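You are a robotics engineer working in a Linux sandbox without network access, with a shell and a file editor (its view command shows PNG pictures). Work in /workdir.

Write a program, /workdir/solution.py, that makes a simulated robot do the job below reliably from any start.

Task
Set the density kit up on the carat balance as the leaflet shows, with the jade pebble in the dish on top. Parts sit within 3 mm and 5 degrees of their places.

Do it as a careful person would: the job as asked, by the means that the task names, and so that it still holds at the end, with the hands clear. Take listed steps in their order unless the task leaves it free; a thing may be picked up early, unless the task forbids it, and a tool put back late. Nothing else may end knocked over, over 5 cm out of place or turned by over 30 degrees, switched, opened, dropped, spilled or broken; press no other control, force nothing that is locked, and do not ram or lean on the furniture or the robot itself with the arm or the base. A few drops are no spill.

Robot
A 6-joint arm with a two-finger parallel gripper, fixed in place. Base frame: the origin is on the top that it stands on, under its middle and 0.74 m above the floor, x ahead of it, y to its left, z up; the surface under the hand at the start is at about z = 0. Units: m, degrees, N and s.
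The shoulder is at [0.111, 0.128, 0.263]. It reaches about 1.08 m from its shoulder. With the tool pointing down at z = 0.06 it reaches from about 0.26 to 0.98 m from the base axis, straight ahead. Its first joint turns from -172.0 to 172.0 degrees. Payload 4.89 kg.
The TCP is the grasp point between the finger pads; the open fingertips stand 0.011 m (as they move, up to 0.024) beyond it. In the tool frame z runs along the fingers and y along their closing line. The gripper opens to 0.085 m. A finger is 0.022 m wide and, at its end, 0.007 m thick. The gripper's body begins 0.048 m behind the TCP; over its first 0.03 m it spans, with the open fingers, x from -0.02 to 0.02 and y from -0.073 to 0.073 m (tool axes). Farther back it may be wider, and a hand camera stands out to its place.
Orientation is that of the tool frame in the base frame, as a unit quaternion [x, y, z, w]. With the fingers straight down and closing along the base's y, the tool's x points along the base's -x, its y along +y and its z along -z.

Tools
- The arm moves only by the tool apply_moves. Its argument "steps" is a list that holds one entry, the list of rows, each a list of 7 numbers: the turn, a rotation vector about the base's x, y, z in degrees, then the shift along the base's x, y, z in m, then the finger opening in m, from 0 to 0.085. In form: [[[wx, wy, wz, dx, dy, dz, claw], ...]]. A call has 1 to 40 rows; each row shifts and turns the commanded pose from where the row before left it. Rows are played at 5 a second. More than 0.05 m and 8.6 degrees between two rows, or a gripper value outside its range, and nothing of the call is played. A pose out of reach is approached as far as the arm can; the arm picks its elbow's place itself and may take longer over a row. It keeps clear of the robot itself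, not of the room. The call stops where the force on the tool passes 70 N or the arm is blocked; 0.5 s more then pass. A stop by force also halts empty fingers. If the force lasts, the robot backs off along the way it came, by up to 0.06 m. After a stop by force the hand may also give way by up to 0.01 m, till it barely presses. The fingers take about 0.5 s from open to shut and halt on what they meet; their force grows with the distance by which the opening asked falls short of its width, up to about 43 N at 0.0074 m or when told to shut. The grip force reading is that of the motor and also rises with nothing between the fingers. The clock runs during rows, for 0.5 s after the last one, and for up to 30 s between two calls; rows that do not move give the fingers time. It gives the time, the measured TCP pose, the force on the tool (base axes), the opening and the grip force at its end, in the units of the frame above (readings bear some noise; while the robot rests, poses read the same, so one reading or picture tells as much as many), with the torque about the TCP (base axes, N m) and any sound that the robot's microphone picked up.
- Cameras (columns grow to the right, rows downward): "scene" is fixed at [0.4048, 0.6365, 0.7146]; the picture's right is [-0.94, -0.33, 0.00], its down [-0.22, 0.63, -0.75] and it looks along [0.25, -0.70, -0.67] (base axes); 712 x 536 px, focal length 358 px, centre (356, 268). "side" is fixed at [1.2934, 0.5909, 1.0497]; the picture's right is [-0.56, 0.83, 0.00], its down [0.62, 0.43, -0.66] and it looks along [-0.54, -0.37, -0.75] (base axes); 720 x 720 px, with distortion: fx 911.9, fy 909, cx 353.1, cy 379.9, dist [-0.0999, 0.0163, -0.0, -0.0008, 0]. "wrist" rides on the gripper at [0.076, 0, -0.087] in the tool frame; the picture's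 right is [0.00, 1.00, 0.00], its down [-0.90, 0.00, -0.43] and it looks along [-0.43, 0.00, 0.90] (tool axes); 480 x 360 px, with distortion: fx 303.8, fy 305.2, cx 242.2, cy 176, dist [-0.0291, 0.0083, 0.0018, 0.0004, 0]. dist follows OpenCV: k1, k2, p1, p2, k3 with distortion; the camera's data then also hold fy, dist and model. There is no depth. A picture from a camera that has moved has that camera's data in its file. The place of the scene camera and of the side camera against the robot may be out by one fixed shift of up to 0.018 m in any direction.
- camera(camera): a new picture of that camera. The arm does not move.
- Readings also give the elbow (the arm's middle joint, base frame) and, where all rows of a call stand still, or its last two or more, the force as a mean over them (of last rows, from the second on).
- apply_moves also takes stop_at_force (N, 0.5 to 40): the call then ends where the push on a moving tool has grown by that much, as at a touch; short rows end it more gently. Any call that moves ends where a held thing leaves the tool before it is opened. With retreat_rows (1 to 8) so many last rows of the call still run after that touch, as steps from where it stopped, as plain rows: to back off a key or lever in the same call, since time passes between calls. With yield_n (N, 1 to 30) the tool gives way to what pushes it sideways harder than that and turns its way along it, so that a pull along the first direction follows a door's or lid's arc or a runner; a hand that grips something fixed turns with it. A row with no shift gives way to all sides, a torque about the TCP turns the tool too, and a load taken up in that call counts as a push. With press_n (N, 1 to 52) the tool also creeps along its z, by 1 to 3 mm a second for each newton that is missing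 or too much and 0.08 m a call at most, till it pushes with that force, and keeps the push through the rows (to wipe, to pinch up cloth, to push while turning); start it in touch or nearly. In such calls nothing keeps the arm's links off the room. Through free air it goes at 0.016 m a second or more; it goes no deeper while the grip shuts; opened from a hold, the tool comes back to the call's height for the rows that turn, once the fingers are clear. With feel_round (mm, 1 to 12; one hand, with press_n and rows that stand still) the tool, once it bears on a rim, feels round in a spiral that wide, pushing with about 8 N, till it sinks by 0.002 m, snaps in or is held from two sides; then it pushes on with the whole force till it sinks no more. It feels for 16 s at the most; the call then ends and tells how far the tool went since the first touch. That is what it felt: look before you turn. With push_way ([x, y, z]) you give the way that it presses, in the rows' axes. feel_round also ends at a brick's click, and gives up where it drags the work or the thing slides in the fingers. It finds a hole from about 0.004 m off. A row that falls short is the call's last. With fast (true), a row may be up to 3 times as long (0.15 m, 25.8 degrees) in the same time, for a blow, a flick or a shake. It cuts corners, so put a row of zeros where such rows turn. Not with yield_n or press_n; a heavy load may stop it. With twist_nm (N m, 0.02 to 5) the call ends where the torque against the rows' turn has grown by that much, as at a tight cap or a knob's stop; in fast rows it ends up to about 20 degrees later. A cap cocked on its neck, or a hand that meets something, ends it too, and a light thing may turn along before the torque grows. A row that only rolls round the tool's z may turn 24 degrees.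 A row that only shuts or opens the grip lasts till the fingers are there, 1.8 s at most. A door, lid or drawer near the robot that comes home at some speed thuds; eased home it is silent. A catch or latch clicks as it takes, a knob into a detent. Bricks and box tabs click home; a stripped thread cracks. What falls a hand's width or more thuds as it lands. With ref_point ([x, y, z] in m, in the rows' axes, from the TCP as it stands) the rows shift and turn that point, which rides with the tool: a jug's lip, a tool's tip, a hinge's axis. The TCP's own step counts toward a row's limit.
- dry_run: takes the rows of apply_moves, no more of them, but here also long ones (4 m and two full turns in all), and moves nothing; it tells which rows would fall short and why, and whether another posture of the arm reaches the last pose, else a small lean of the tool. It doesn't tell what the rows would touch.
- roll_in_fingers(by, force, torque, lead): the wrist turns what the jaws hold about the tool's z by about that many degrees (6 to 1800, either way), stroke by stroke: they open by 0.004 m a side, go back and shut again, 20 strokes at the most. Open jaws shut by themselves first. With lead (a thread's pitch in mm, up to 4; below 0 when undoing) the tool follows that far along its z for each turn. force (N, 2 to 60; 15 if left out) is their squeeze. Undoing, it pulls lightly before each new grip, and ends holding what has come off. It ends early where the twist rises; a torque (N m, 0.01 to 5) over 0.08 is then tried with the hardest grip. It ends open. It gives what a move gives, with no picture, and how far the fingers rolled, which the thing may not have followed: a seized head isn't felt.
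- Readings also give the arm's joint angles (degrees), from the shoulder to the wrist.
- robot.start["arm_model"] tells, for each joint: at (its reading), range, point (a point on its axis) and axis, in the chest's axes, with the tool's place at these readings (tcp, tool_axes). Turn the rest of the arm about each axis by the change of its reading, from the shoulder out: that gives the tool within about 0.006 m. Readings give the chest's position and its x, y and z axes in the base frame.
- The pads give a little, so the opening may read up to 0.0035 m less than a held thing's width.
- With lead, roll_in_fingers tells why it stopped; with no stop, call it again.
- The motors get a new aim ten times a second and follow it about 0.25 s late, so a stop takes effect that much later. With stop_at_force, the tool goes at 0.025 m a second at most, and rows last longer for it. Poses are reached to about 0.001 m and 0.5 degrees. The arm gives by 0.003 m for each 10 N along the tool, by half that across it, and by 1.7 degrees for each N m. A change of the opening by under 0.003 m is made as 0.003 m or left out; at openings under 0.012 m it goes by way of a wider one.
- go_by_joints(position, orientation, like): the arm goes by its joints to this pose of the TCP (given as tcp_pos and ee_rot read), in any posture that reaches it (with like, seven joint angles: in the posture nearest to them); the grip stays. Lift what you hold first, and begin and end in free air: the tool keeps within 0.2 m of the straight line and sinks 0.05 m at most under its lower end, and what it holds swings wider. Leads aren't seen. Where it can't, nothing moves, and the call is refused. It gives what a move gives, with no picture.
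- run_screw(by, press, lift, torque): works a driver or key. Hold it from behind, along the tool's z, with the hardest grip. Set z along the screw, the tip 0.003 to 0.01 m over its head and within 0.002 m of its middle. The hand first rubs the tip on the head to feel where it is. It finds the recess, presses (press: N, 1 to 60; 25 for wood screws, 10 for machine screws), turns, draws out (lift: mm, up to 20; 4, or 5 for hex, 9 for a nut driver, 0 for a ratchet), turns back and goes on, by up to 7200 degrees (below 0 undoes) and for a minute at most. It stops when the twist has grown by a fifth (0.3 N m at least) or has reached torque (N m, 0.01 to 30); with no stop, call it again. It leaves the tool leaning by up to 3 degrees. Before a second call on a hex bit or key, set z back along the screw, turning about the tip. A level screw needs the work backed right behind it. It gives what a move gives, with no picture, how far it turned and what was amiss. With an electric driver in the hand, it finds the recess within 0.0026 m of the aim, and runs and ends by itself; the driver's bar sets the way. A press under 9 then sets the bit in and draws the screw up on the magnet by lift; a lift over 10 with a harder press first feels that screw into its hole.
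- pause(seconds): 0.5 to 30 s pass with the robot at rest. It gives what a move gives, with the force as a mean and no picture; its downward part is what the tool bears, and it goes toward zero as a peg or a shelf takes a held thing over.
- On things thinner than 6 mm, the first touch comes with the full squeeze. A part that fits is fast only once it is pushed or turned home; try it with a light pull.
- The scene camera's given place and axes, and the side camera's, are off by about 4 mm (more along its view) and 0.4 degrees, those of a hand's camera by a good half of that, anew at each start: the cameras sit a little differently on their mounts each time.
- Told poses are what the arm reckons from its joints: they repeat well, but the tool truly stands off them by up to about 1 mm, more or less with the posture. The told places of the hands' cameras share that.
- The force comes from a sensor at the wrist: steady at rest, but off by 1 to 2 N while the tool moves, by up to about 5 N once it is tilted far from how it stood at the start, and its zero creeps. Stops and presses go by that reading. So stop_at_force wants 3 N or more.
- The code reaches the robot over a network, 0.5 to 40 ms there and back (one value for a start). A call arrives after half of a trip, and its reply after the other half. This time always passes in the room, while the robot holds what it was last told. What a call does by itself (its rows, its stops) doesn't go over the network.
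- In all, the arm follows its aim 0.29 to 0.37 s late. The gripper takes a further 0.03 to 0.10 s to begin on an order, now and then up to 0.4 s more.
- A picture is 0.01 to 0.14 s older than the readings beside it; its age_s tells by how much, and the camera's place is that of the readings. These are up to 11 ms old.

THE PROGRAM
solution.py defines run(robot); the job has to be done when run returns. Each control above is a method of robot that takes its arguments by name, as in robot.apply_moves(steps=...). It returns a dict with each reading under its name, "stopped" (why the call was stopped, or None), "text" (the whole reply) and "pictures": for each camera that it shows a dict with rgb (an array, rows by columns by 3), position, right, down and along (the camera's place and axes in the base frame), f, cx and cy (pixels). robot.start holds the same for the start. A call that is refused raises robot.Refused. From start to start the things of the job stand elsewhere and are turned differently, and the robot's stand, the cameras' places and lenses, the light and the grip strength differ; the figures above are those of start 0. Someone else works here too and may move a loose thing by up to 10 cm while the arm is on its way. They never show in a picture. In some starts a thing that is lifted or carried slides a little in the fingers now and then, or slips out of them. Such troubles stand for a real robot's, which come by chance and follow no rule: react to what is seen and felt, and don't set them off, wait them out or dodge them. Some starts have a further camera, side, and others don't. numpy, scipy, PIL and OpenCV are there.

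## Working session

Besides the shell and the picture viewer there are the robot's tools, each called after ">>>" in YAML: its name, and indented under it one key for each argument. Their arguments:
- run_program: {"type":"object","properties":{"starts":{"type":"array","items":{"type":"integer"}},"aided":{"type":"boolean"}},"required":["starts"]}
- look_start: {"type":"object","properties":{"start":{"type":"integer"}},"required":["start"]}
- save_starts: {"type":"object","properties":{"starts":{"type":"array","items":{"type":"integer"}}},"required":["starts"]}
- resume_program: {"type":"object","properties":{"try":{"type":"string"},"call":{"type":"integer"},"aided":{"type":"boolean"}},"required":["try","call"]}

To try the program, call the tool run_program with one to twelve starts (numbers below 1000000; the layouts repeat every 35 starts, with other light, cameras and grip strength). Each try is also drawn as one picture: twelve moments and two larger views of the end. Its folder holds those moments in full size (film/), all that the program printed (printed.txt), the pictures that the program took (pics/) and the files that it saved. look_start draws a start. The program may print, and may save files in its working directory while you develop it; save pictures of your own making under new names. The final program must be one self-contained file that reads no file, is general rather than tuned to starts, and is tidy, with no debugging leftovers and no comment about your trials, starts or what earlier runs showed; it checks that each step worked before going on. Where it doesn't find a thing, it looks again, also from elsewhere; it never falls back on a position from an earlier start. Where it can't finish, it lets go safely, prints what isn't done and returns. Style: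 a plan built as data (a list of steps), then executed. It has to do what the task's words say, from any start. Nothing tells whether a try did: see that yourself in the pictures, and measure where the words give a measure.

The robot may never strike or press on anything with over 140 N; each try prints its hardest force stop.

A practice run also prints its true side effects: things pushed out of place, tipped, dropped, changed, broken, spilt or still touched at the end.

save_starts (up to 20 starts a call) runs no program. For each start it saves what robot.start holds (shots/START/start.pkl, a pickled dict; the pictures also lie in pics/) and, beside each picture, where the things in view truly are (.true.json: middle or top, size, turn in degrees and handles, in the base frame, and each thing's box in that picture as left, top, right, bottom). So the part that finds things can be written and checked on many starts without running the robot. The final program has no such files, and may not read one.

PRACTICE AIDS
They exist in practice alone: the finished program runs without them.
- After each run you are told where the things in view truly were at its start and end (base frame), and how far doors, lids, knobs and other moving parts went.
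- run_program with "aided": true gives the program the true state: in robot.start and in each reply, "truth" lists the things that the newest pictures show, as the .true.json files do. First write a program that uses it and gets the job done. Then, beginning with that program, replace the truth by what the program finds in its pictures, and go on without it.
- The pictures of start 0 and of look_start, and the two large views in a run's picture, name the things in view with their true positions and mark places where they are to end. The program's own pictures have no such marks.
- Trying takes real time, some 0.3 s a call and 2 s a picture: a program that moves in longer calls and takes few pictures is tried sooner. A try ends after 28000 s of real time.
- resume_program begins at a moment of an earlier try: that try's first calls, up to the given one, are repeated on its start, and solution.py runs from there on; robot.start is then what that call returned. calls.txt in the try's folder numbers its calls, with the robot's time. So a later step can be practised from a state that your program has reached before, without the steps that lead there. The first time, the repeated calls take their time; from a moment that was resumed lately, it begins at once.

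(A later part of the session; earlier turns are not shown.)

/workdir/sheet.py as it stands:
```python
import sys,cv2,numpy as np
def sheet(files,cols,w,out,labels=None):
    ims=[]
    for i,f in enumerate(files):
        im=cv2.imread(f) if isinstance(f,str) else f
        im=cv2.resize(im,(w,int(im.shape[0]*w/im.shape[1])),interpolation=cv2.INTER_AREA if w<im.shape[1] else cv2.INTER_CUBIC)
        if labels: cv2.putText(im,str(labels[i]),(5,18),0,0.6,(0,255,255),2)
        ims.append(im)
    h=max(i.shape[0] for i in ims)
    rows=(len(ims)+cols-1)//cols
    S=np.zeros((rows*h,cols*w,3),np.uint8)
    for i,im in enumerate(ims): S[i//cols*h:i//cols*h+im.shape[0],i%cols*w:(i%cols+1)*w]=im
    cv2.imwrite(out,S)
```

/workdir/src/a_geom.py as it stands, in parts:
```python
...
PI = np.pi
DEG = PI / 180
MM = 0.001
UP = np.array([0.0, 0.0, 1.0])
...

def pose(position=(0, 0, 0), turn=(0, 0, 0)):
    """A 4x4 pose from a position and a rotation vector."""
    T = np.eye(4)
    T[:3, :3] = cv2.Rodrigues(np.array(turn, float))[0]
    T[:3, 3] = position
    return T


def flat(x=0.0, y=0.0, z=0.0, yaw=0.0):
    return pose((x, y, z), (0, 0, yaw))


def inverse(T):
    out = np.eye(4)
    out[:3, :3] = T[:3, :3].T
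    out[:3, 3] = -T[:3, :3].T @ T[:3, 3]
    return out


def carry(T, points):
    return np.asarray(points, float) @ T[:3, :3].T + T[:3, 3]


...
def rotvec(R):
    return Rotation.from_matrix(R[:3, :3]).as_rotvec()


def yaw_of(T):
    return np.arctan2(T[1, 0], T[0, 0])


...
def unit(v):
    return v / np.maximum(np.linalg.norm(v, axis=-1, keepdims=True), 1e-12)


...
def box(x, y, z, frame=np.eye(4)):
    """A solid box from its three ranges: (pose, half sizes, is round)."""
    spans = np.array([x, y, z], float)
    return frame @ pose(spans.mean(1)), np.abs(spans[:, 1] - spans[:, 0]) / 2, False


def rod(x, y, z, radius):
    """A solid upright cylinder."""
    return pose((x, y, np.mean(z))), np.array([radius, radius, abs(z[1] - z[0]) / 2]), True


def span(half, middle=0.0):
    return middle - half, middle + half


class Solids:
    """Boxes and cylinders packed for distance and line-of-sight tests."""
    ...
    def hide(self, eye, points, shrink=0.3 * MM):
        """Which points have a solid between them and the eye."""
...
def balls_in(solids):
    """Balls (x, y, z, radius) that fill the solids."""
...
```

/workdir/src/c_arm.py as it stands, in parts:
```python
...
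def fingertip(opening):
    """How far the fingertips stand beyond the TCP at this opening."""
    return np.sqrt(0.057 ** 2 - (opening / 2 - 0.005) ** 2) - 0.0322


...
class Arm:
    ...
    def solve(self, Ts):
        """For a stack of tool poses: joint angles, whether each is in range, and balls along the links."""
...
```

View /workdir/v/s1.png

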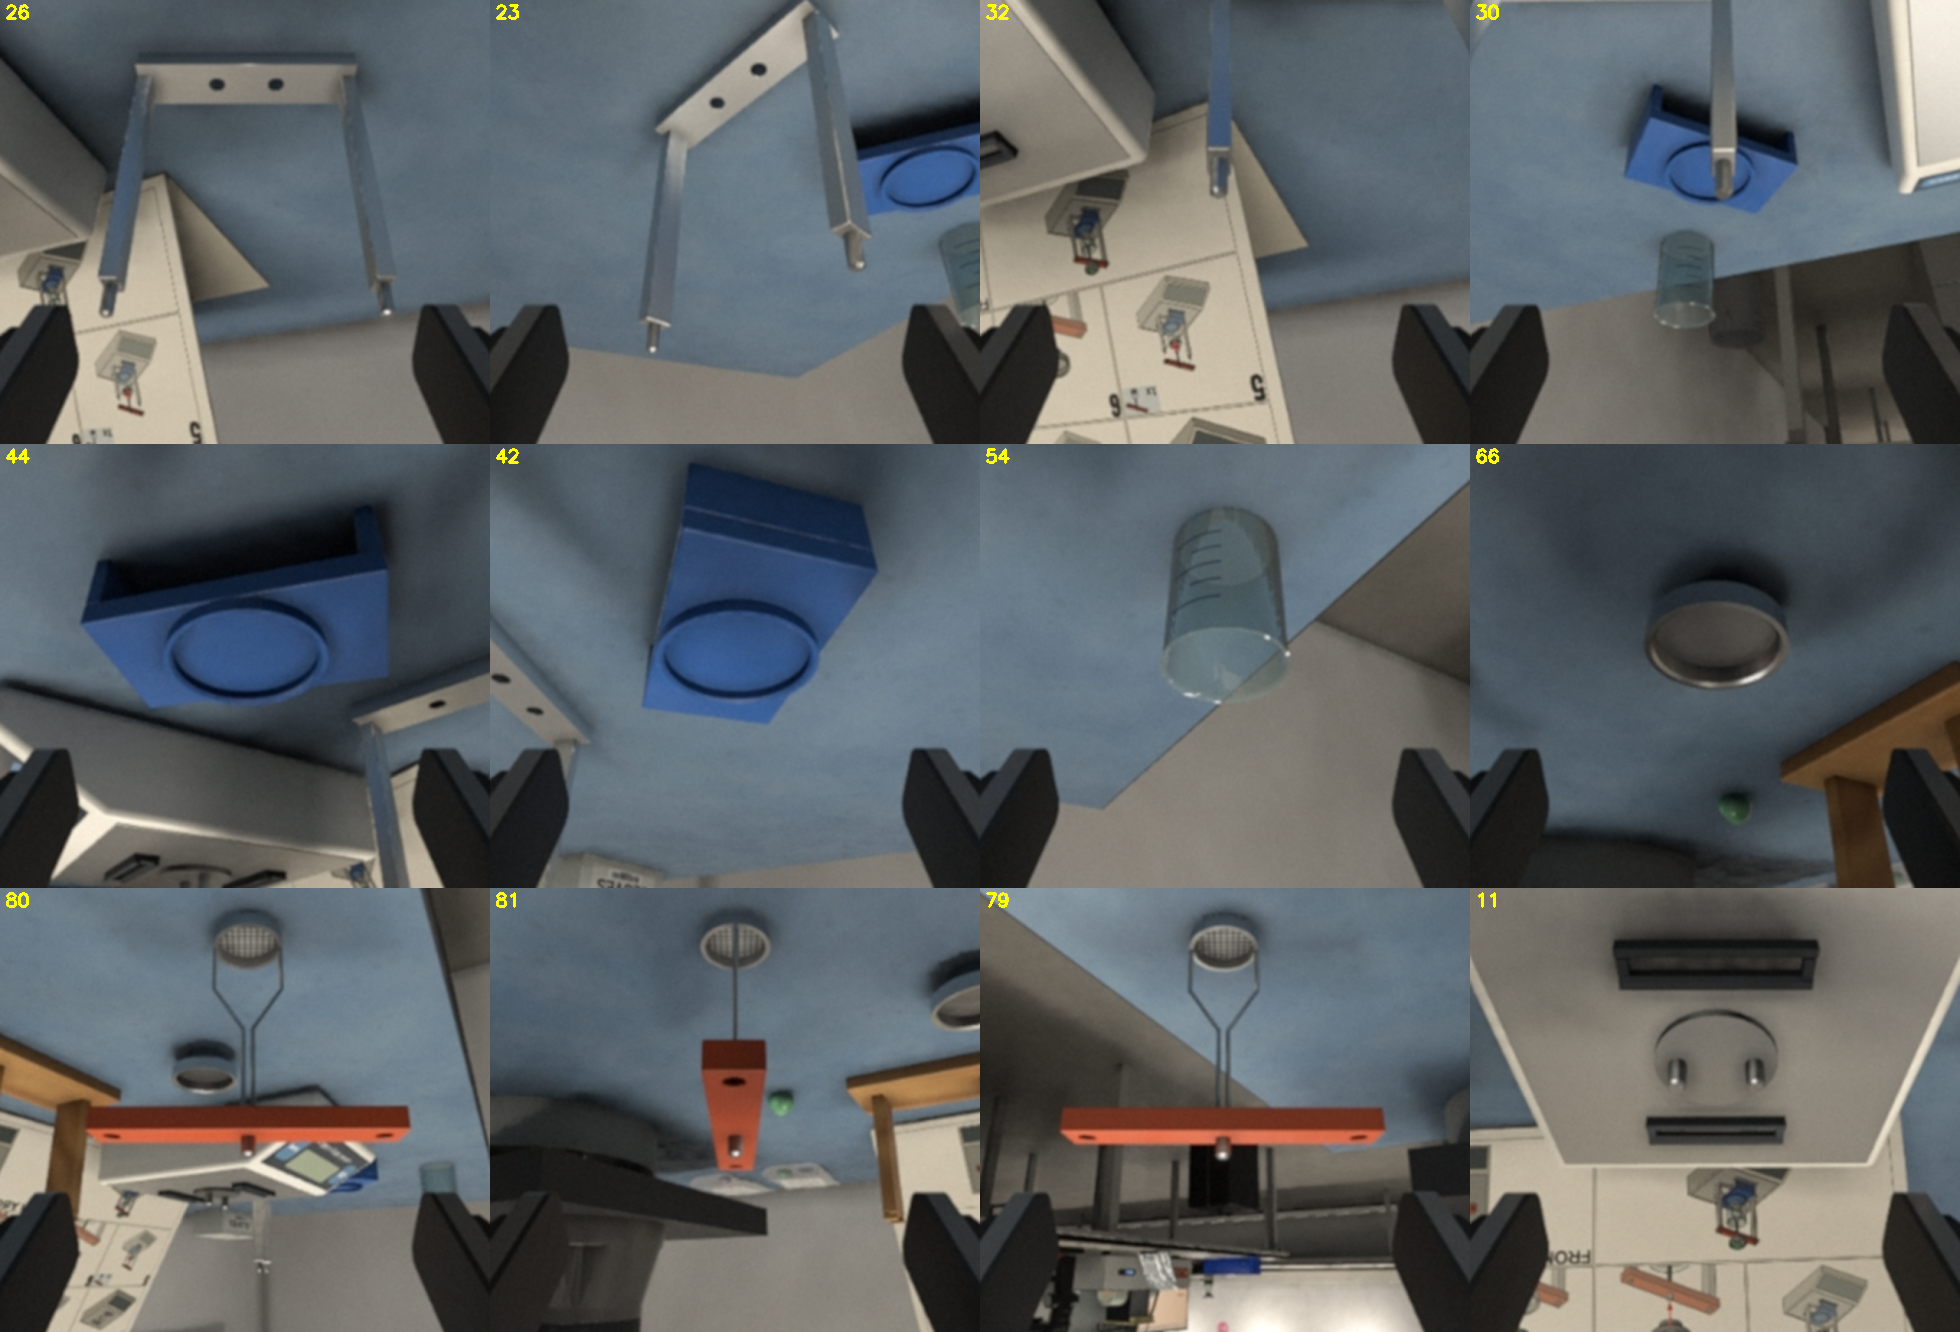

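```bash
cd /workdir
cat > src/d_vision.py <<'E'


# ---------------------------------------------------------------- seeing

_SIN, _COS = np.sin(25.5 * DEG), np.cos(25.5 * DEG)
MOUNT = np.array([[0, -_COS, -_SIN, 0.0757], [1, 0, 0, 0], [0, -_SIN, _COS, -0.087], [0, 0, 0, 1]])
RESTING = np.array([0.02, 0.02, 0.4 * MM, 0.1 * DEG, 0.1 * DEG, 0.3])


class View:
    """A picture with the pose of its camera. One of the hand camera rides on the tool pose by the mount."""

    def __init__(self, picture, tool=None, mount=None, opening=None):
        self.rgb = np.asarray(picture['rgb'])[..., :3]
        self.focal = np.array([picture['f'], picture.get('fy', picture['f'])], float)
        self.centre = np.array([picture['cx'], picture['cy']], float)
        self.dist = np.array(picture.get('dist', np.zeros(5)), float)
        self.size = np.array(self.rgb.shape[1::-1])
        self.tone = cv2.GaussianBlur(np.sqrt(self.rgb.astype(np.float32) / 255 + 0.02), (0, 0), 0.8)
        self.tool, self.mount = (camera_pose(picture), np.eye(4)) if tool is None else (tool, mount)
        self.free = np.ones(self.rgb.shape[:2], np.uint8)
        if opening is not None:
            self._mask_fingers(opening)

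    @property
    def camera(self):
        return self.tool @ self.mount

    @property
    def eye(self):
        return self.camera[:3, 3]

    def _mask_fingers(self, opening):
        half, tip = opening / 2, fingertip(opening)
        blocks = [(span(0.0115), (half - 0.0005, half + 0.008), (tip - 0.04, tip + 0.0005)),
                  (span(0.009), (half, half + 0.0145), (tip - 0.04, tip - 0.005)),
                  (span(0.02), (half - 0.002, half + 0.032), (tip - 0.055, tip - 0.035))]
        for (x, y, z), side in itertools.product(blocks, (1, -1)):
            corners = np.array(list(itertools.product(x, y, z))) * (1, side, 1)
            pixels = self.project(carry(self.tool, corners))[0]
            cv2.fillConvexPoly(self.free, cv2.convexHull(np.round(pixels).astype(np.int32)), 0)
        self.free = cv2.erode(self.free, np.ones((9, 9), np.uint8))

    def project(self, points):
        """Pixels of the points, and the points in the camera's frame."""
        local = carry(inverse(self.camera), points)
        x, y = np.moveaxis(np.clip(local[..., :2] / np.maximum(local[..., 2:], 1e-3), -2, 2), -1, 0)
        k1, k2, p1, p2 = self.dist[:4]
        r = x * x + y * y
        grow = 1 + k1 * r + k2 * r * r
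        bent = np.stack([x * grow + 2 * p1 * x * y + p2 * (r + 2 * x * x),
                         y * grow + p1 * (r + 2 * y * y) + 2 * p2 * x * y], -1)
        return bent * self.focal + self.centre, local

    def shows(self, pixels, local, border=4):
        inside = ((pixels > border) & (pixels < self.size - 1 - border)).all(-1) & (local[..., 2] > 0.03)
        at = np.clip(np.round(pixels).astype(int), 0, self.size - 1)
        return inside & (self.free[at[..., 1], at[..., 0]] > 0)

    def rays(self, pixels):
        K = np.array([[self.focal[0], 0, self.centre[0]], [0, self.focal[1], self.centre[1]], [0, 0, 1]])
        plain = cv2.undistortPoints(np.asarray(pixels, float).reshape(-1, 1, 2), K, self.dist)[:, 0]
        return unit(np.c_[plain, np.ones(len(plain))]) @ self.camera[:3, :3].T

    def onto(self, pixels, height):
        """Where the pixels' rays meet the level plane at this height."""
        rays = self.rays(pixels)
        return self.eye + rays * ((height - self.eye[2]) / np.minimum(rays[:, 2], -1e-3))[:, None]


def camera_pose(picture):
    T = np.eye(4)
    T[:3, :3] = Rotation.from_matrix(np.array([picture['right'], picture['down'], picture['along']]).T).as_matrix()
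    T[:3, 3] = picture['position']
    return T


def sample(image, pixels):
    pixels = pixels.astype(np.float32)
    return cv2.remap(image, pixels[..., 0], pixels[..., 1], cv2.INTER_LINEAR, borderMode=cv2.BORDER_REPLICATE)


def visible_edges(shape, T, view, others):
    """The model's edge points that the view shows: their index, place, pixel, camera place and image normal."""
    points, tangents = shape.outline(carry(inverse(T), view.eye))
    index = np.flatnonzero(~shape.opaque.hide(carry(inverse(T), view.eye), points))
    points, tangents = carry(T, points[index]), tangents[index] @ T[:3, :3].T
    pixels, local = view.project(points)
    along = view.project(points + MM * tangents)[0] - pixels
    keep = view.shows(pixels, local) & (np.linalg.norm(along, axis=1) * local[:, 2] > 0.25 * MM * view.focal[0])
    if others is not None:
        keep &= ~others.hide(view.eye, points, shrink=0)
    return index[keep], points[keep], pixels[keep], local[keep], unit(along[keep]) @ [[0, 1], [-1, 0]]


def nearest_edges(view, pixels, normals, reach):
    """For each pixel the offset along its normal to the likeliest picture edge, and that edge's strength."""
    steps = np.arange(-np.ceil(reach) - 1.5, np.ceil(reach) + 1.6, 0.5)
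    across = pixels[:, None] + steps[None, :, None] * normals[:, None]
    along = (normals @ [[0, 1], [-1, 0]])[:, None]
    profile = sum(sample(view.tone, across + side * along) for side in (-1.2, 0, 1.2)) / 3
    slope = np.linalg.norm(profile[:, 2:] - profile[:, :-2], axis=2)
    before, middle, after = slope[:, :-2], slope[:, 1:-1], slope[:, 2:]
    steps = steps[2:-2]
    strength = np.where((middle >= before) & (middle > after), middle ** 2 / (middle ** 2 + 0.015 ** 2), 0)
    best = np.argmax(strength * middle ** 0.25 * np.exp(-0.5 * (steps / (0.6 * reach)) ** 2), 1)
    rows = np.arange(len(best))
    bend = np.minimum(before[rows, best] - 2 * middle[rows, best] + after[rows, best], -1e-9)
    nudge = np.clip(0.5 * (before[rows, best] - after[rows, best]) / bend, -0.5, 0.5)
    return steps[best] + 0.5 * nudge, strength[rows, best]


@dataclass
class Fit:
    pose: np.ndarray
    support: float
    count: int
    spread: np.ndarray


def fit(shape, T, views, slack=RESTING, reaches=(6, 4, 3, 2, 2, 1.5, 1.5), others=None, mount=None):
    """Moves the model from pose T onto the edges of the views.

    slack is how far each of the six freedoms (base axes) is expected to be off.
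    With mount, that hand-camera mount is corrected in place along the way.
    """
    slack = np.r_[slack, [0.003] * 3 + [0.5 * DEG] * 3] if mount is not None else np.asarray(slack, float)
    moved = np.zeros(len(slack))
    for reach in reaches:
        rows, offsets, strengths = [np.zeros((0, len(slack)))], [np.zeros(0)], [np.zeros(0)]
        for view in views:
            _, points, pixels, local, normals = visible_edges(shape, T, view, others)
            if not len(points):
                continue
            offset, strength = nearest_edges(view, pixels, normals, reach)
            pull = normals * view.focal / local[:, 2:]
            pull = np.c_[pull, -(pull * local[:, :2]).sum(1) / local[:, 2]]
            push = pull @ view.camera[:3, :3].T
            row = [push, np.cross(points - T[:3, 3], push)]
            if mount is not None:
                row += [-pull, -np.cross(local, pull)]
            rows.append(np.hstack(row))
            offsets.append(offset)
            strengths.append(strength)
        J, offset, strength = np.vstack(rows), np.concatenate(offsets), np.concatenate(strengths)
        step = np.zeros(len(slack))
        for _ in range(4):
            weight = strength / (1 + ((offset - J @ step) / (0.4 * reach)) ** 2) ** 2
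            H = (J.T * weight) @ J + np.diag(slack ** -2.0)
            step = np.linalg.solve(H, J.T @ (weight * offset) - moved / slack ** 2)
        moved += step
        position = T[:3, 3] + step[:3]
        T = pose(turn=step[3:6]) @ T
        T[:3, 3] = position
        if mount is not None:
            mount[:] = mount @ pose(step[6:9], step[9:])
    support = (strength * np.exp(-0.5 * (offset - J @ step) ** 2 / 0.8 ** 2)).sum() / max(len(offset), 1)
    return Fit(T, support, len(offset), np.sqrt(np.diag(np.linalg.inv(H)))[:6])
E
cat > src/b_shape.py <<'E'


def stroke(start, end, step=0.003):
    """Points and tangents along a straight edge."""
    start, end = np.array(start, float), np.array(end, float)
    count = max(1, round(np.linalg.norm(end - start) / step + 0.01))
    shares = (np.arange(count)[:, None] + 0.5) / count
    return np.c_[start + shares * (end - start), np.tile(unit(end - start), (count, 1))]


def loop(corners, step=0.003):
    return np.vstack([stroke(a, b, step) for a, b in zip(corners, corners[1:] + corners[:1])])


def oblong(x, y, z, step=0.003):
    return loop([(x[0], y[0], z), (x[1], y[0], z), (x[1], y[1], z), (x[0], y[1], z)], step)


def uprights(x, y, z, step=0.003):
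    return np.vstack([stroke((a, b, z[0]), (a, b, z[1]), step) for a in x for b in y])


def ring(x, y, z, radius, count=48):
    a = (np.arange(count) + 0.5) * 2 * PI / count
    return np.c_[x + radius * np.cos(a), y + radius * np.sin(a), z + 0 * a, -np.sin(a), np.cos(a), 0 * a]


def tube(x, y, z, radius, count=4):
    """Rows (x, y, z, radius) along an upright round wall, whose outline depends on the eye."""
    shares = (np.arange(count) + 0.5) / count
    radius = np.broadcast_to(radius, 2)
    return np.c_[np.tile((x, y), (count, 1)), np.interp(shares, (0, 1), z), np.interp(shares, (0, 1), radius)]


class Shape:
    """A thing in its own frame: solids to keep clear of, and the edges that a camera sees of it."""

    def __init__(self, solids, edges, tubes=(), opaque=None):
        self.solids = solids
        self.blockers = solids if opaque is None else opaque
        self.opaque = Solids(self.blockers)
        self.balls = balls_in(solids)
        self.edges = np.vstack(edges)
        self.tubes = np.vstack([np.zeros((0, 4)), *tubes])

    def outline(self, eye):
        """Edge points and their tangents, for an eye in the thing's frame."""
        axis, radius = self.tubes[:, :3], self.tubes[:, 3:]
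        toward = (eye - axis) * (1, 1, 0)
        ratio = np.minimum(radius / np.maximum(np.linalg.norm(toward, axis=1, keepdims=True), 1e-6), 1)
        toward = unit(toward)
        sides = [axis + radius * (ratio * toward + s * np.sqrt(1 - ratio ** 2) * np.cross(UP, toward)) for s in (1, -1)]
        return np.vstack([self.edges[:, :3], *sides]), np.vstack([self.edges[:, 3:], np.tile(UP, (2 * len(axis), 1))])
E
cat > dev.py <<'E'
import pickle,sys
for f in ('a_geom','b_shape','c_arm','d_vision'): exec(open(f'/workdir/src/{f}.py').read())
from sheet import sheet
def overlay(view,shape,T,others=None,z=3,pad=15,size=None):
    idx,pts,pix,loc,n=visible_edges(shape,T,view,others)
    im=cv2.resize(view.rgb[...,::-1],None,fx=z,fy=z,interpolation=cv2.INTER_CUBIC)
    if not len(pix): return im
    for u in pix: cv2.circle(im,(int(round(((u[0]+.5)*z-.5)*8)),int(round(((u[1]+.5)*z-.5)*8))),8,(0,255,255),-1,cv2.LINE_AA,3)
    c=(pix.min(0)+pix.max(0))/2*z; h=((pix.max(0)-pix.min(0)).max()/2+pad)*z
    h=int(h); im=cv2.copyMakeBorder(im,h+9,h+9,h+9,h+9,0); c=c.astype(int)+h+9
    return im[c[1]-h:c[1]+h,c[0]-h:c[0]+h]
E
cat > dims.py <<'E'
from dev import *
D=pickle.load(open('runs/006_start0/out.pkl','rb'))
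mount=MOUNT.copy()
def mk(d,mode):
    C=camera_pose(d['pic']); tool=C@inverse(MOUNT)
    if mode>=1: tool[:3,3]=d['tool'][:3,3]
    if mode==2: tool=d['tool']
    return View(d['pic'],tool,mount,d['w'])
def bal(d):
    e=[];s=[box(span(.092),(-.09,.09),(0,d['z0']))]
    for y in (d['sy'],-d['sy']):
        e+=[oblong(span(d['ox']),span(d['oy'],y),d['z1']),oblong(span(d['ix']),span(d['iy'],y),d['z1']),oblong(span(d['ox']),span(d['oy'],y),d['z0']),oblong(span(d['ix']),span(d['iy'],y),d['z0'])]
        for k in (1,-1):
            s+=[box(span(d['ox']),(y+k*d['iy'],y+k*d['oy']),(d['z0'],d['z1'])),box((k*d['ix'],k*d['ox']),span(d['oy'],y),(d['z0'],d['z1']))]
    e+=[ring(0,0,d['pz'],d['pr']),oblong(span(d['tx']),(d['ty0'],d['ty1']),d['z0'],0.008)]
    s+=[rod(0,0,(d['z0'],d['pz']),d['pr'])]+[rod(k*d['px'],0,(d['pz'],d['pt']),d['pin']) for k in (1,-1)]
    e+=[ring(k*d['px'],0,d['pt'],d['pin2'],12) for k in (1,-1)]
    return Shape(s,e,[tube(k*d['px'],0,(d['pz'],d['pt']-.001),d['pin']) for k in (1,-1)])
def frame(d):
    s=[box(span(d['bx']),span(d['by']),(0,d['bz']))];t=[]
    e=[oblong(span(d['bx']),span(d['by']),d['bz']),oblong(span(d['bx']),span(d['by']),0)]
    for k in (1,-1):
        x=span(d['ax'],k*d['px']);y=span(d['ay'])
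        s+=[box(x,y,(d['bz'],d['pz'])),rod(k*d['px2'],0,(d['pz'],d['top']),d['pin'])]
        e+=[uprights(x,y,(d['bz'],d['pz']),.006),oblong(x,y,d['pz'],.002),ring(k*d['hx'],0,d['bz'],d['hr'],16)]
        t+=[tube(k*d['px2'],0,(d['pz'],d['top']-.002),d['pin'],5)]
    return Shape(s,e,t)
def bridge(d):
    s=[box(span(d['x']),span(d['y']),(d['z0'],d['z1']))]
    e=[oblong(span(d['x']),span(d['y']),d['z1']),ring(0,0,d['z2'],d['ro']),ring(0,0,d['z2'],d['ri'])]
    for k in (1,-1):
        y=(k*d['yi'],k*d['y'])
        s+=[box(span(d['x']),y,(0,d['z0']))]
        e+=[uprights(span(d['x']),y,(0,d['z0'])),oblong(span(d['x']),y,0),stroke((k*d['x'],-d['yi'],d['z0']),(k*d['x'],d['yi'],d['z0']))]
    return Shape(s,e)
def cup(d):
    return Shape([rod(0,0,(0,.07),.025)],[ring(0,0,d['z'],d['r1'],64),ring(0,0,0,d['r0'])],[tube(0,0,(0,d['z']),(d['r0'],d['r1b']),20)],opaque=[rod(0,0,(0,.03),d['r0'])])
def dish(d):
    return Shape([rod(0,0,(d['z0'],d['z']),d['ro'])],[ring(0,0,d['z'],d['ro']),ring(0,0,d['z'],d['ri']),ring(0,0,d['z0'],d['ro'])],[tube(0,0,(d['z0'],d['z']),d['ro'])])
def hanger(d):
    x,y=span(d['x']),span(d['y'])
    s=[box(x,y,(d['z0'],d['z1'])),rod(0,0,(d['z1'],d['top']),d['pin']),rod(0,0,(0,d['bz']),d['br'])]
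    e=[oblong(x,y,d['z0']),oblong(x,y,d['z1']),uprights(x,y,(d['z0'],d['z1']),.002),ring(0,0,d['bz'],d['br'],32),ring(0,0,0,d['br'],32),ring(0,0,d['bz'],d['bi'],32),ring(0,0,d['top'],d['pin2'],12)]
    e+=[ring(k*d['hx'],0,d['z1'],d['hr'],16) for k in (1,-1)]
    return Shape(s,e,[tube(0,0,(d['z1'],d['top']-.001),d['pin'])])
def rest(d):
    s=[box(span(d['x']),span(d['y']),(0,d['z']))];e=[oblong(span(d['x']),span(d['y']),d['z'])]
    for k in (1,-1):
        x=span(d['ax'],k*d['px']);y=span(d['ay'])
        s+=[box(x,y,(d['z'],d['seat']))]; e+=[uprights(x,y,(d['z'],d['top']))]
        for j in (1,-1):
            s+=[box(x,(j*d['iy'],j*d['ay']),(d['seat'],d['top']))]; e+=[oblong(x,(j*d['iy'],j*d['ay']),d['top'])]
        e+=[oblong(x,span(d['iy']),d['seat'])]
    return Shape(s,e)
def fitdims(make,d,T,views,reaches,fixed=(),domount=False,slack=RESTING):
    d={k:v/1000 for k,v in d.items()}; keys=[k for k in d if k not in fixed]
    for reach in reaches:
        sh=make(d); f=fit(sh,T,views,slack,(reach,reach),mount=mount if domount else None); T=f.pose
        alt=[make({**d,k:d[k]+1e-6}) for k in keys]; J=[];r=[];w=[]
        for v in views:
            idx,pts,pix,loc,n=visible_edges(sh,T,v,None)
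            if not len(idx): continue
            o,s=nearest_edges(v,pix,n,reach); eye=carry(inverse(T),v.eye)
            J.append(np.array([((v.project(carry(T,a.outline(eye)[0][idx]))[0]-pix)*n).sum(1)/1e-6 for a in alt]).T); r.append(o); w.append(s)
        J=np.vstack(J);r=np.concatenate(r);w=np.concatenate(w); st=np.zeros(len(keys))
        for _ in range(4):
            ww=w/(1+((r-J@st)/(.4*reach))**2)**2
            st=np.linalg.solve((J.T*ww)@J+np.eye(len(keys))/.001**2,J.T@(ww*r))
        for k,s in zip(keys,st): d[k]+=s
    print(make.__name__,'support %.3f'%f.support,f.count,(T[:3,3]*1000).round(2),round(yaw_of(T)/DEG,2),{k:round(float(v)*1000,2) for k,v in d.items()})
    return make(d),T
B0=dict(z0=62,z1=67,sy=47,ox=33,oy=8,ix=29,iy=4,pz=67,pr=26,px=17,pt=79,pin=3.7,pin2=3.2,tx=85,ty0=-83,ty1=80)
if __name__=='__main__':
  ims=[]
  for mode in (0,2,1):
    mount[:]=MOUNT
    V=[mk(d,mode) for d in D]
    sh,T=fitdims(bal,B0,flat(.6,-.015),V[:17],(12,10,8,6,5,4,4,3,3,3,2,2,2,2),domount=True)
    X=inverse(MOUNT)@mount; print((X[:3,3]*1000).round(2),(rotvec(X)/DEG).round(2))
  ims=[overlay(V[i],sh,T) for i in (0,11,9)]
  R=(8,6,5,4,3,3,2,2,2)
  sh,T=fitdims(frame,dict(bx=58,by=13,bz=8,ax=5,ay=5,px=52,px2=52,pz=132,top=144,pin=3,hx=17,hr=4.5),flat(.807,-.066,0,159*DEG),V[17:33],R,fixed=('top',)); ims+=[overlay(V[i],sh,T) for i in (26,20)]
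  sh,T=fitdims(bridge,dict(x=28,y=50,z0=26,z1=32,z2=36,ro=29,ri=26,yi=44),flat(.806,.062,0,-136*DEG),V[33:45],R); ims+=[overlay(V[i],sh,T) for i in (44,)]
  sh,T=fitdims(cup,dict(z=70,r1=25.5,r1b=25.5,r0=25),flat(.878,.182),V[45:57],R); ims+=[overlay(V[i],sh,T) for i in (54,)]
  sh,T=fitdims(dish,dict(z=21,z0=10,ro=23,ri=20),flat(.419,.089),V[57:67],R); ims+=[overlay(V[i],sh,T) for i in (66,)]
  sh,T=fitdims(hanger,dict(x=62,y=9,z0=88,z1=97,top=106,pin=3,pin2=2.5,bz=8,br=16,bi=14,hx=52,hr=4),flat(.324,.176,0,61*DEG),V[67:82],R); ims+=[overlay(V[i],sh,T) for i in (78,)]
  sh,T=fitdims(rest,dict(x=60,y=35,z=12,ax=5,ay=15,px=42,seat=105,top=111,iy=10),flat(.38,-.045),V[82:86],R)
  sheet(ims,3,660,'v/s1.png')
E
time python3 dims.py
```

```text
bal support 0.684 9176 [600.27 -15.4   -1.06] -0.11 {'z0': 63.76, 'z1': 63.88, 'sy': 47.04, 'ox': 34.04, 'oy': 8.09, 'ix': 29.79, 'iy': 3.54, 'pz': 67.05, 'pr': 25.89, 'px': 16.06, 'pt': 80.09, 'pin': 4.06, 'pin2': 2.85, 'tx': 84.24, 'ty0': -81.6, 'ty1': 81.63}
[ 0.63 -1.18  5.76] [-0.07  0.1   0.15]
bal support 0.670 9177 [599.92 -14.83  -1.06] -0.24 {'z0': 63.7, 'z1': 63.76, 'sy': 47.12, 'ox': 34.02, 'oy': 8.23, 'ix': 29.76, 'iy': 3.51, 'pz': 66.83, 'pr': 25.91, 'px': 16.05, 'pt': 80.06, 'pin': 4.08, 'pin2': 2.87, 'tx': 84.39, 'ty0': -81.34, 'ty1': 81.73}
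[ 0.62 -0.8   5.46] [0.02 0.09 0.28]
bal support 0.726 7711 [ 5.9999e+02 -1.4820e+01 -2.8000e-01] 0.01 {'z0': 62.6, 'z1': 67.6, 'sy': 46.93, 'ox': 33.74, 'oy': 7.95, 'ix': 29.71, 'iy': 3.69, 'pz': 66.12, 'pr': 25.83, 'px': 16.01, 'pt': 79.21, 'pin': 4.06, 'pin2': 2.83, 'tx': 84.31, 'ty0': -81.46, 'ty1': 81.65}
[ 0.54 -1.14  5.96] [-0.09  0.16  0.06]
frame support 0.715 4613 [806.99 -65.64   0.88] 158.96 {'bx': 58.09, 'by': 13.33, 'bz': 9.24, 'ax': 3.78, 'ay': 6.64, 'px': 53.84, 'px2': 53.82, 'pz': 129.27, 'top': 144.0, 'pin': 2.71, 'hx': 15.97, 'hr': 3.72}
bridge support 0.663 3199 [805.84  61.62  -1.62] -135.85 {'x': 28.67, 'y': 49.28, 'z0': 23.28, 'z1': 32.39, 'z2': 34.94, 'ro': 26.42, 'ri': 26.42, 'yi': 44.66}
cup support 0.651 1504 [8.7802e+02 1.8201e+02 6.4000e-01] -9.67 {'z': 69.23, 'r1': 25.99, 'r1b': 25.19, 'r0': 24.73}
dish support 0.659 1244 [4.1884e+02 8.8750e+01 9.0000e-02] -135.05 {'z': 20.84, 'z0': 12.8, 'ro': 23.04, 'ri': 20.92}
hanger support 0.771 3895 [323.91 176.25   0.56] 61.1 {'x': 61.58, 'y': 8.76, 'z0': 88.03, 'z1': 97.03, 'top': 105.53, 'pin': 2.92, 'pin2': 1.99, 'bz': 7.7, 'br': 16.22, 'bi': 13.59, 'hx': 53.91, 'hr': 3.06}
rest support 0.728 1329 [380.27 -44.58  -1.35] 0.19 {'x': 59.41, 'y': 34.47, 'z': 13.05, 'ax': 4.61, 'ay': 15.6, 'px': 39.98, 'seat': 107.15, 'top': 111.8, 'iy': 10.43}
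real	0m14.908s
user	0m14.254s
sys	0m0.570s
```

View /workdir/v/s1.png

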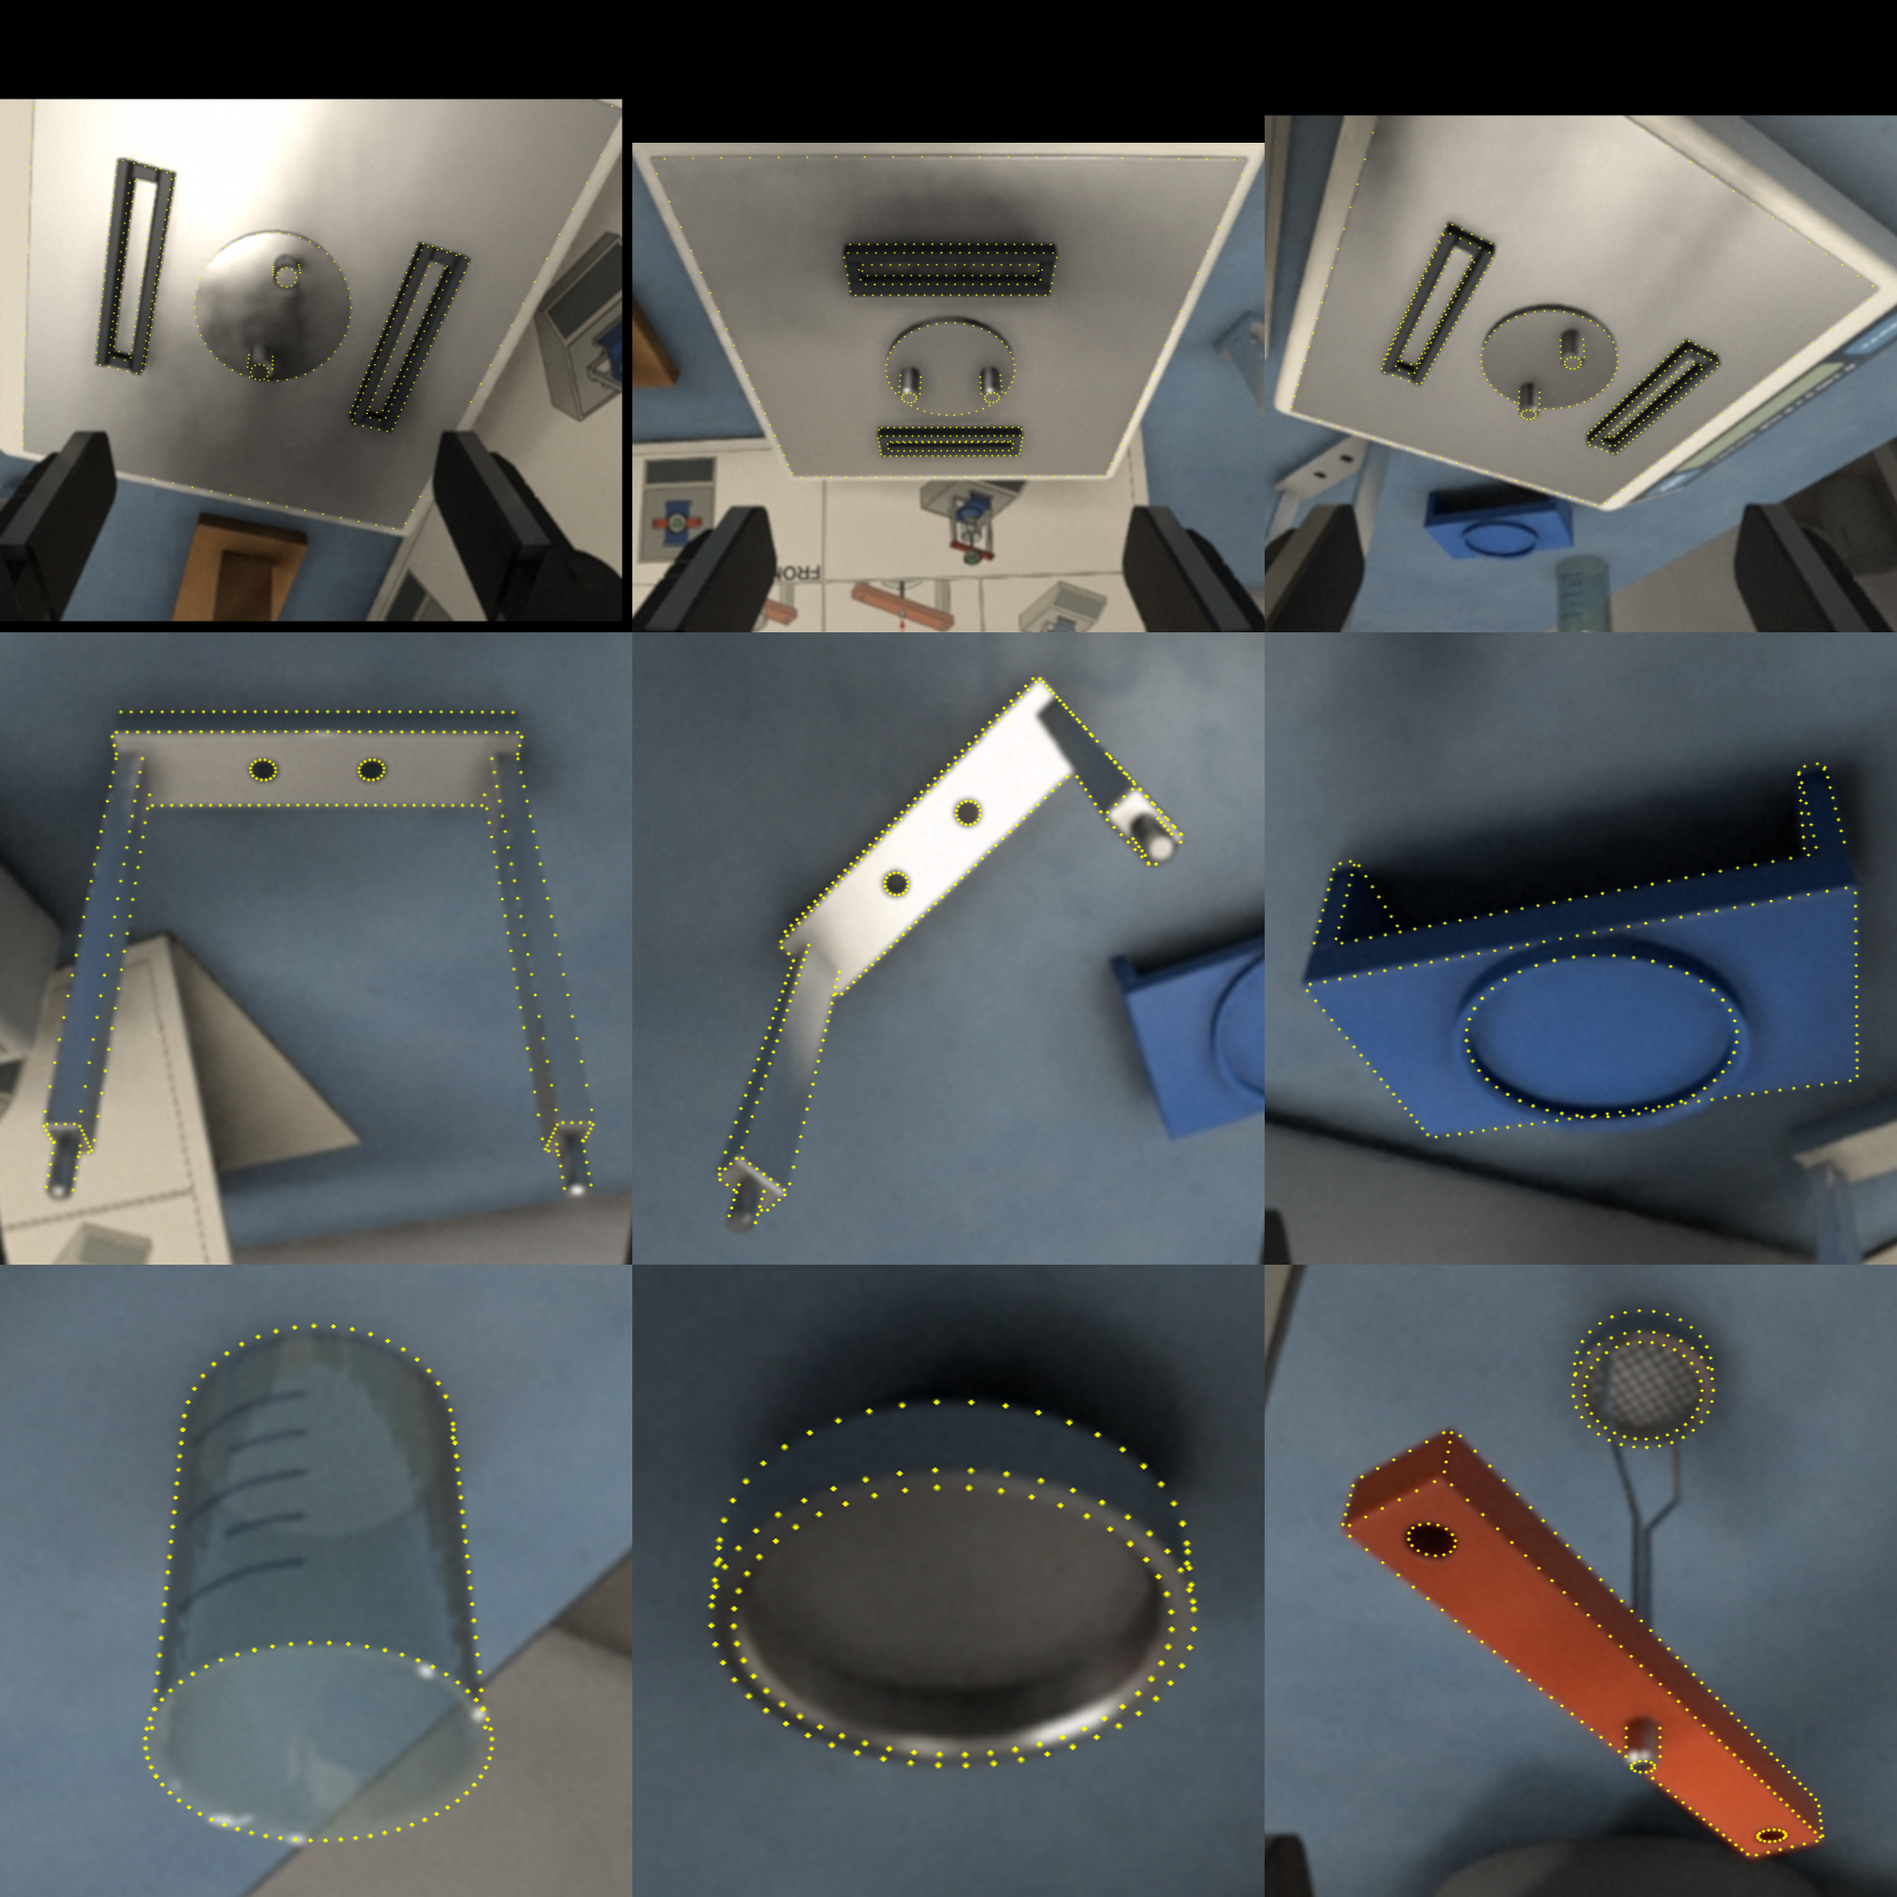

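```bash
cd /workdir; cat > dims2.py <<'E'
from dims import *
import dims
B1={'z0': 62.5, 'z1': 67.5, 'sy': 47, 'ox': 34, 'oy': 8, 'ix': 29.7, 'iy': 3.7, 'pz': 66, 'pr': 26, 'px': 16.0, 'pt': 79, 'pin': 4.0, 'pin2': 2.9, 'tx': 84.3, 'ty0': -81.5, 'ty1': 81.5}
for mode,g in ((0,1),(2,1),(1,1),(1,2.2)):
    print('== mode',mode,'gamma',g)
    mount[:]=MOUNT@pose((.0005,-.001,.006))
    V=[mk(d,mode) for d in D]
    for v in V: v.tone=cv2.GaussianBlur((v.rgb.astype(np.float32)/255)**g,(0,0),0.7)*(1.5 if g==1 else 3)
    sh,T=fitdims(bal,B1,flat(.6,-.015),V[:17],(3,3,2,2,2,2),domount=True)
    X=inverse(MOUNT)@mount; print((X[:3,3]*1000).round(2),(rotvec(X)/DEG).round(2))
    if mode!=1: continue
    R=(3,3,2,2,2,1.5)
    sh,T=fitdims(frame,dict(bx=58,by=13,bz=10,ax=4,ay=7,px=54,px2=54,pz=130,top=144,pin=3,hx=16,hr=4.3),flat(.807,-.0657,0,159*DEG),V[17:33],R,fixed=('top',))
    sh,T=fitdims(bridge,dict(x=28,y=50,z0=24,z1=32,z2=36,ro=29,ri=26,yi=44),flat(.806,.062,0,-136*DEG),V[33:45],R)
    sh,T=fitdims(cup,dict(z=70,r1=25.5,r1b=25.5,r0=25),flat(.878,.182),V[45:57],R)
    sh,T=fitdims(dish,dict(z=21,z0=12,ro=23,ri=20.5),flat(.419,.089),V[57:67],R)
    sh,T=fitdims(hanger,dict(x=62,y=9,z0=88,z1=98,top=106,pin=3,pin2=2.5,bz=8,br=16,bi=14,hx=54,hr=3.3),flat(.324,.176,0,61*DEG),V[67:82],R)
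E
python3 dims2.py; python3 -c "
from dev import *
D=pickle.load(open('runs/006_start0/out.pkl','rb'))
sheet([(255*(D[i]['pic']['rgb'][...,::-1]/255)**.7).astype(np.uint8) for i in (86,87,88,89,90,92,94,96,98)],3,480,'v/s1.png',(86,87,88,89,90,92,94,96,98))"
```

```text
== mode 0 gamma 1
bal support 0.761 7721 [ 6.0028e+02 -1.5510e+01  8.0000e-02] 0.01 {'z0': 62.48, 'z1': 67.71, 'sy': 46.93, 'ox': 33.84, 'oy': 7.99, 'ix': 29.69, 'iy': 3.62, 'pz': 66.15, 'pr': 25.85, 'px': 16.03, 'pt': 79.07, 'pin': 4.04, 'pin2': 2.84, 'tx': 84.28, 'ty0': -81.53, 'ty1': 81.61}
[ 0.71 -1.24  5.96] [-0.13  0.11  0.01]
== mode 2 gamma 1
bal support 0.763 7719 [ 5.999e+02 -1.493e+01 -2.800e-01] 0.01 {'z0': 62.45, 'z1': 67.7, 'sy': 46.93, 'ox': 33.81, 'oy': 7.99, 'ix': 29.72, 'iy': 3.62, 'pz': 66.13, 'pr': 25.84, 'px': 16.0, 'pt': 79.12, 'pin': 4.07, 'pin2': 2.83, 'tx': 84.42, 'ty0': -81.52, 'ty1': 81.63}
[ 0.6  -1.15  5.98] [-0.09  0.14  0.04]
== mode 1 gamma 1
bal support 0.763 7719 [ 5.9999e+02 -1.4820e+01 -1.9000e-01] 0.03 {'z0': 62.43, 'z1': 67.74, 'sy': 46.93, 'ox': 33.82, 'oy': 7.99, 'ix': 29.71, 'iy': 3.62, 'pz': 66.1, 'pr': 25.85, 'px': 16.0, 'pt': 79.1, 'pin': 4.06, 'pin2': 2.84, 'tx': 84.41, 'ty0': -81.53, 'ty1': 81.69}
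[ 0.54 -1.1   5.92] [-0.08  0.16  0.03]
frame support 0.783 4609 [ 8.0699e+02 -6.5640e+01  3.0000e-02] 159.0 {'bx': 58.03, 'by': 13.24, 'bz': 10.06, 'ax': 3.8, 'ay': 6.65, 'px': 53.85, 'px2': 53.81, 'pz': 130.19, 'top': 144.0, 'pin': 2.73, 'hx': 15.97, 'hr': 3.9}
bridge support 0.615 3199 [805.88  61.64  -1.15] -135.73 {'x': 28.67, 'y': 49.5, 'z0': 22.93, 'z1': 31.83, 'z2': 35.07, 'ro': 29.2, 'ri': 26.21, 'yi': 44.55}
cup support 0.763 1504 [8.7803e+02 1.8199e+02 7.1000e-01] 7.31 {'z': 69.19, 'r1': 25.97, 'r1b': 25.25, 'r0': 24.78}
dish support 0.741 1238 [4.1885e+02 8.8770e+01 1.3000e-01] -49.5 {'z': 20.84, 'z0': 12.76, 'ro': 23.01, 'ri': 20.94}
hanger support 0.823 3891 [ 3.2391e+02  1.7625e+02 -2.1000e-01] 61.13 {'x': 61.61, 'y': 8.78, 'z0': 88.73, 'z1': 97.86, 'top': 106.3, 'pin': 2.95, 'pin2': 1.97, 'bz': 8.49, 'br': 16.19, 'bi': 13.66, 'hx': 53.86, 'hr': 3.21}
== mode 1 gamma 2.2
bal support 0.743 7660 [ 5.9996e+02 -1.4840e+01 -3.5000e-01] 0.11 {'z0': 62.06, 'z1': 68.13, 'sy': 46.88, 'ox': 33.89, 'oy': 8.05, 'ix': 29.63, 'iy': 3.48, 'pz': 66.32, 'pr': 25.81, 'px': 15.98, 'pt': 79.09, 'pin': 4.1, 'pin2': 2.81, 'tx': 84.8, 'ty0': -81.73, 'ty1': 81.93}
[ 0.58 -1.2   6.16] [-0.09  0.16 -0.06]
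frame support 0.777 4588 [ 8.0698e+02 -6.5610e+01 -4.0000e-02] 159.1 {'bx': 57.83, 'by': 13.0, 'bz': 10.23, 'ax': 3.84, 'ay': 6.64, 'px': 53.78, 'px2': 53.71, 'pz': 130.21, 'top': 144.0, 'pin': 2.85, 'hx': 15.96, 'hr': 4.28}
bridge support 0.568 3202 [805.91  61.77  -1.24] -135.6 {'x': 28.54, 'y': 49.48, 'z0': 23.19, 'z1': 31.9, 'z2': 35.36, 'ro': 29.18, 'ri': 26.32, 'yi': 44.39}
cup support 0.787 1504 [8.7803e+02 1.8197e+02 4.3000e-01] 5.59 {'z': 69.37, 'r1': 25.91, 'r1b': 25.39, 'r0': 24.78}
dish support 0.745 1242 [4.1889e+02 8.8790e+01 3.0000e-02] -40.99 {'z': 20.83, 'z0': 12.92, 'ro': 22.92, 'ri': 20.95}
hanger support 0.829 3888 [ 3.2390e+02  1.7625e+02 -2.5000e-01] 61.24 {'x': 61.51, 'y': 8.77, 'z0': 88.41, 'z1': 97.86, 'top': 106.11, 'pin': 3.06, 'pin2': 1.86, 'bz': 8.64, 'br': 16.05, 'bi': 13.74, 'hx': 53.79, 'hr': 3.51}
```

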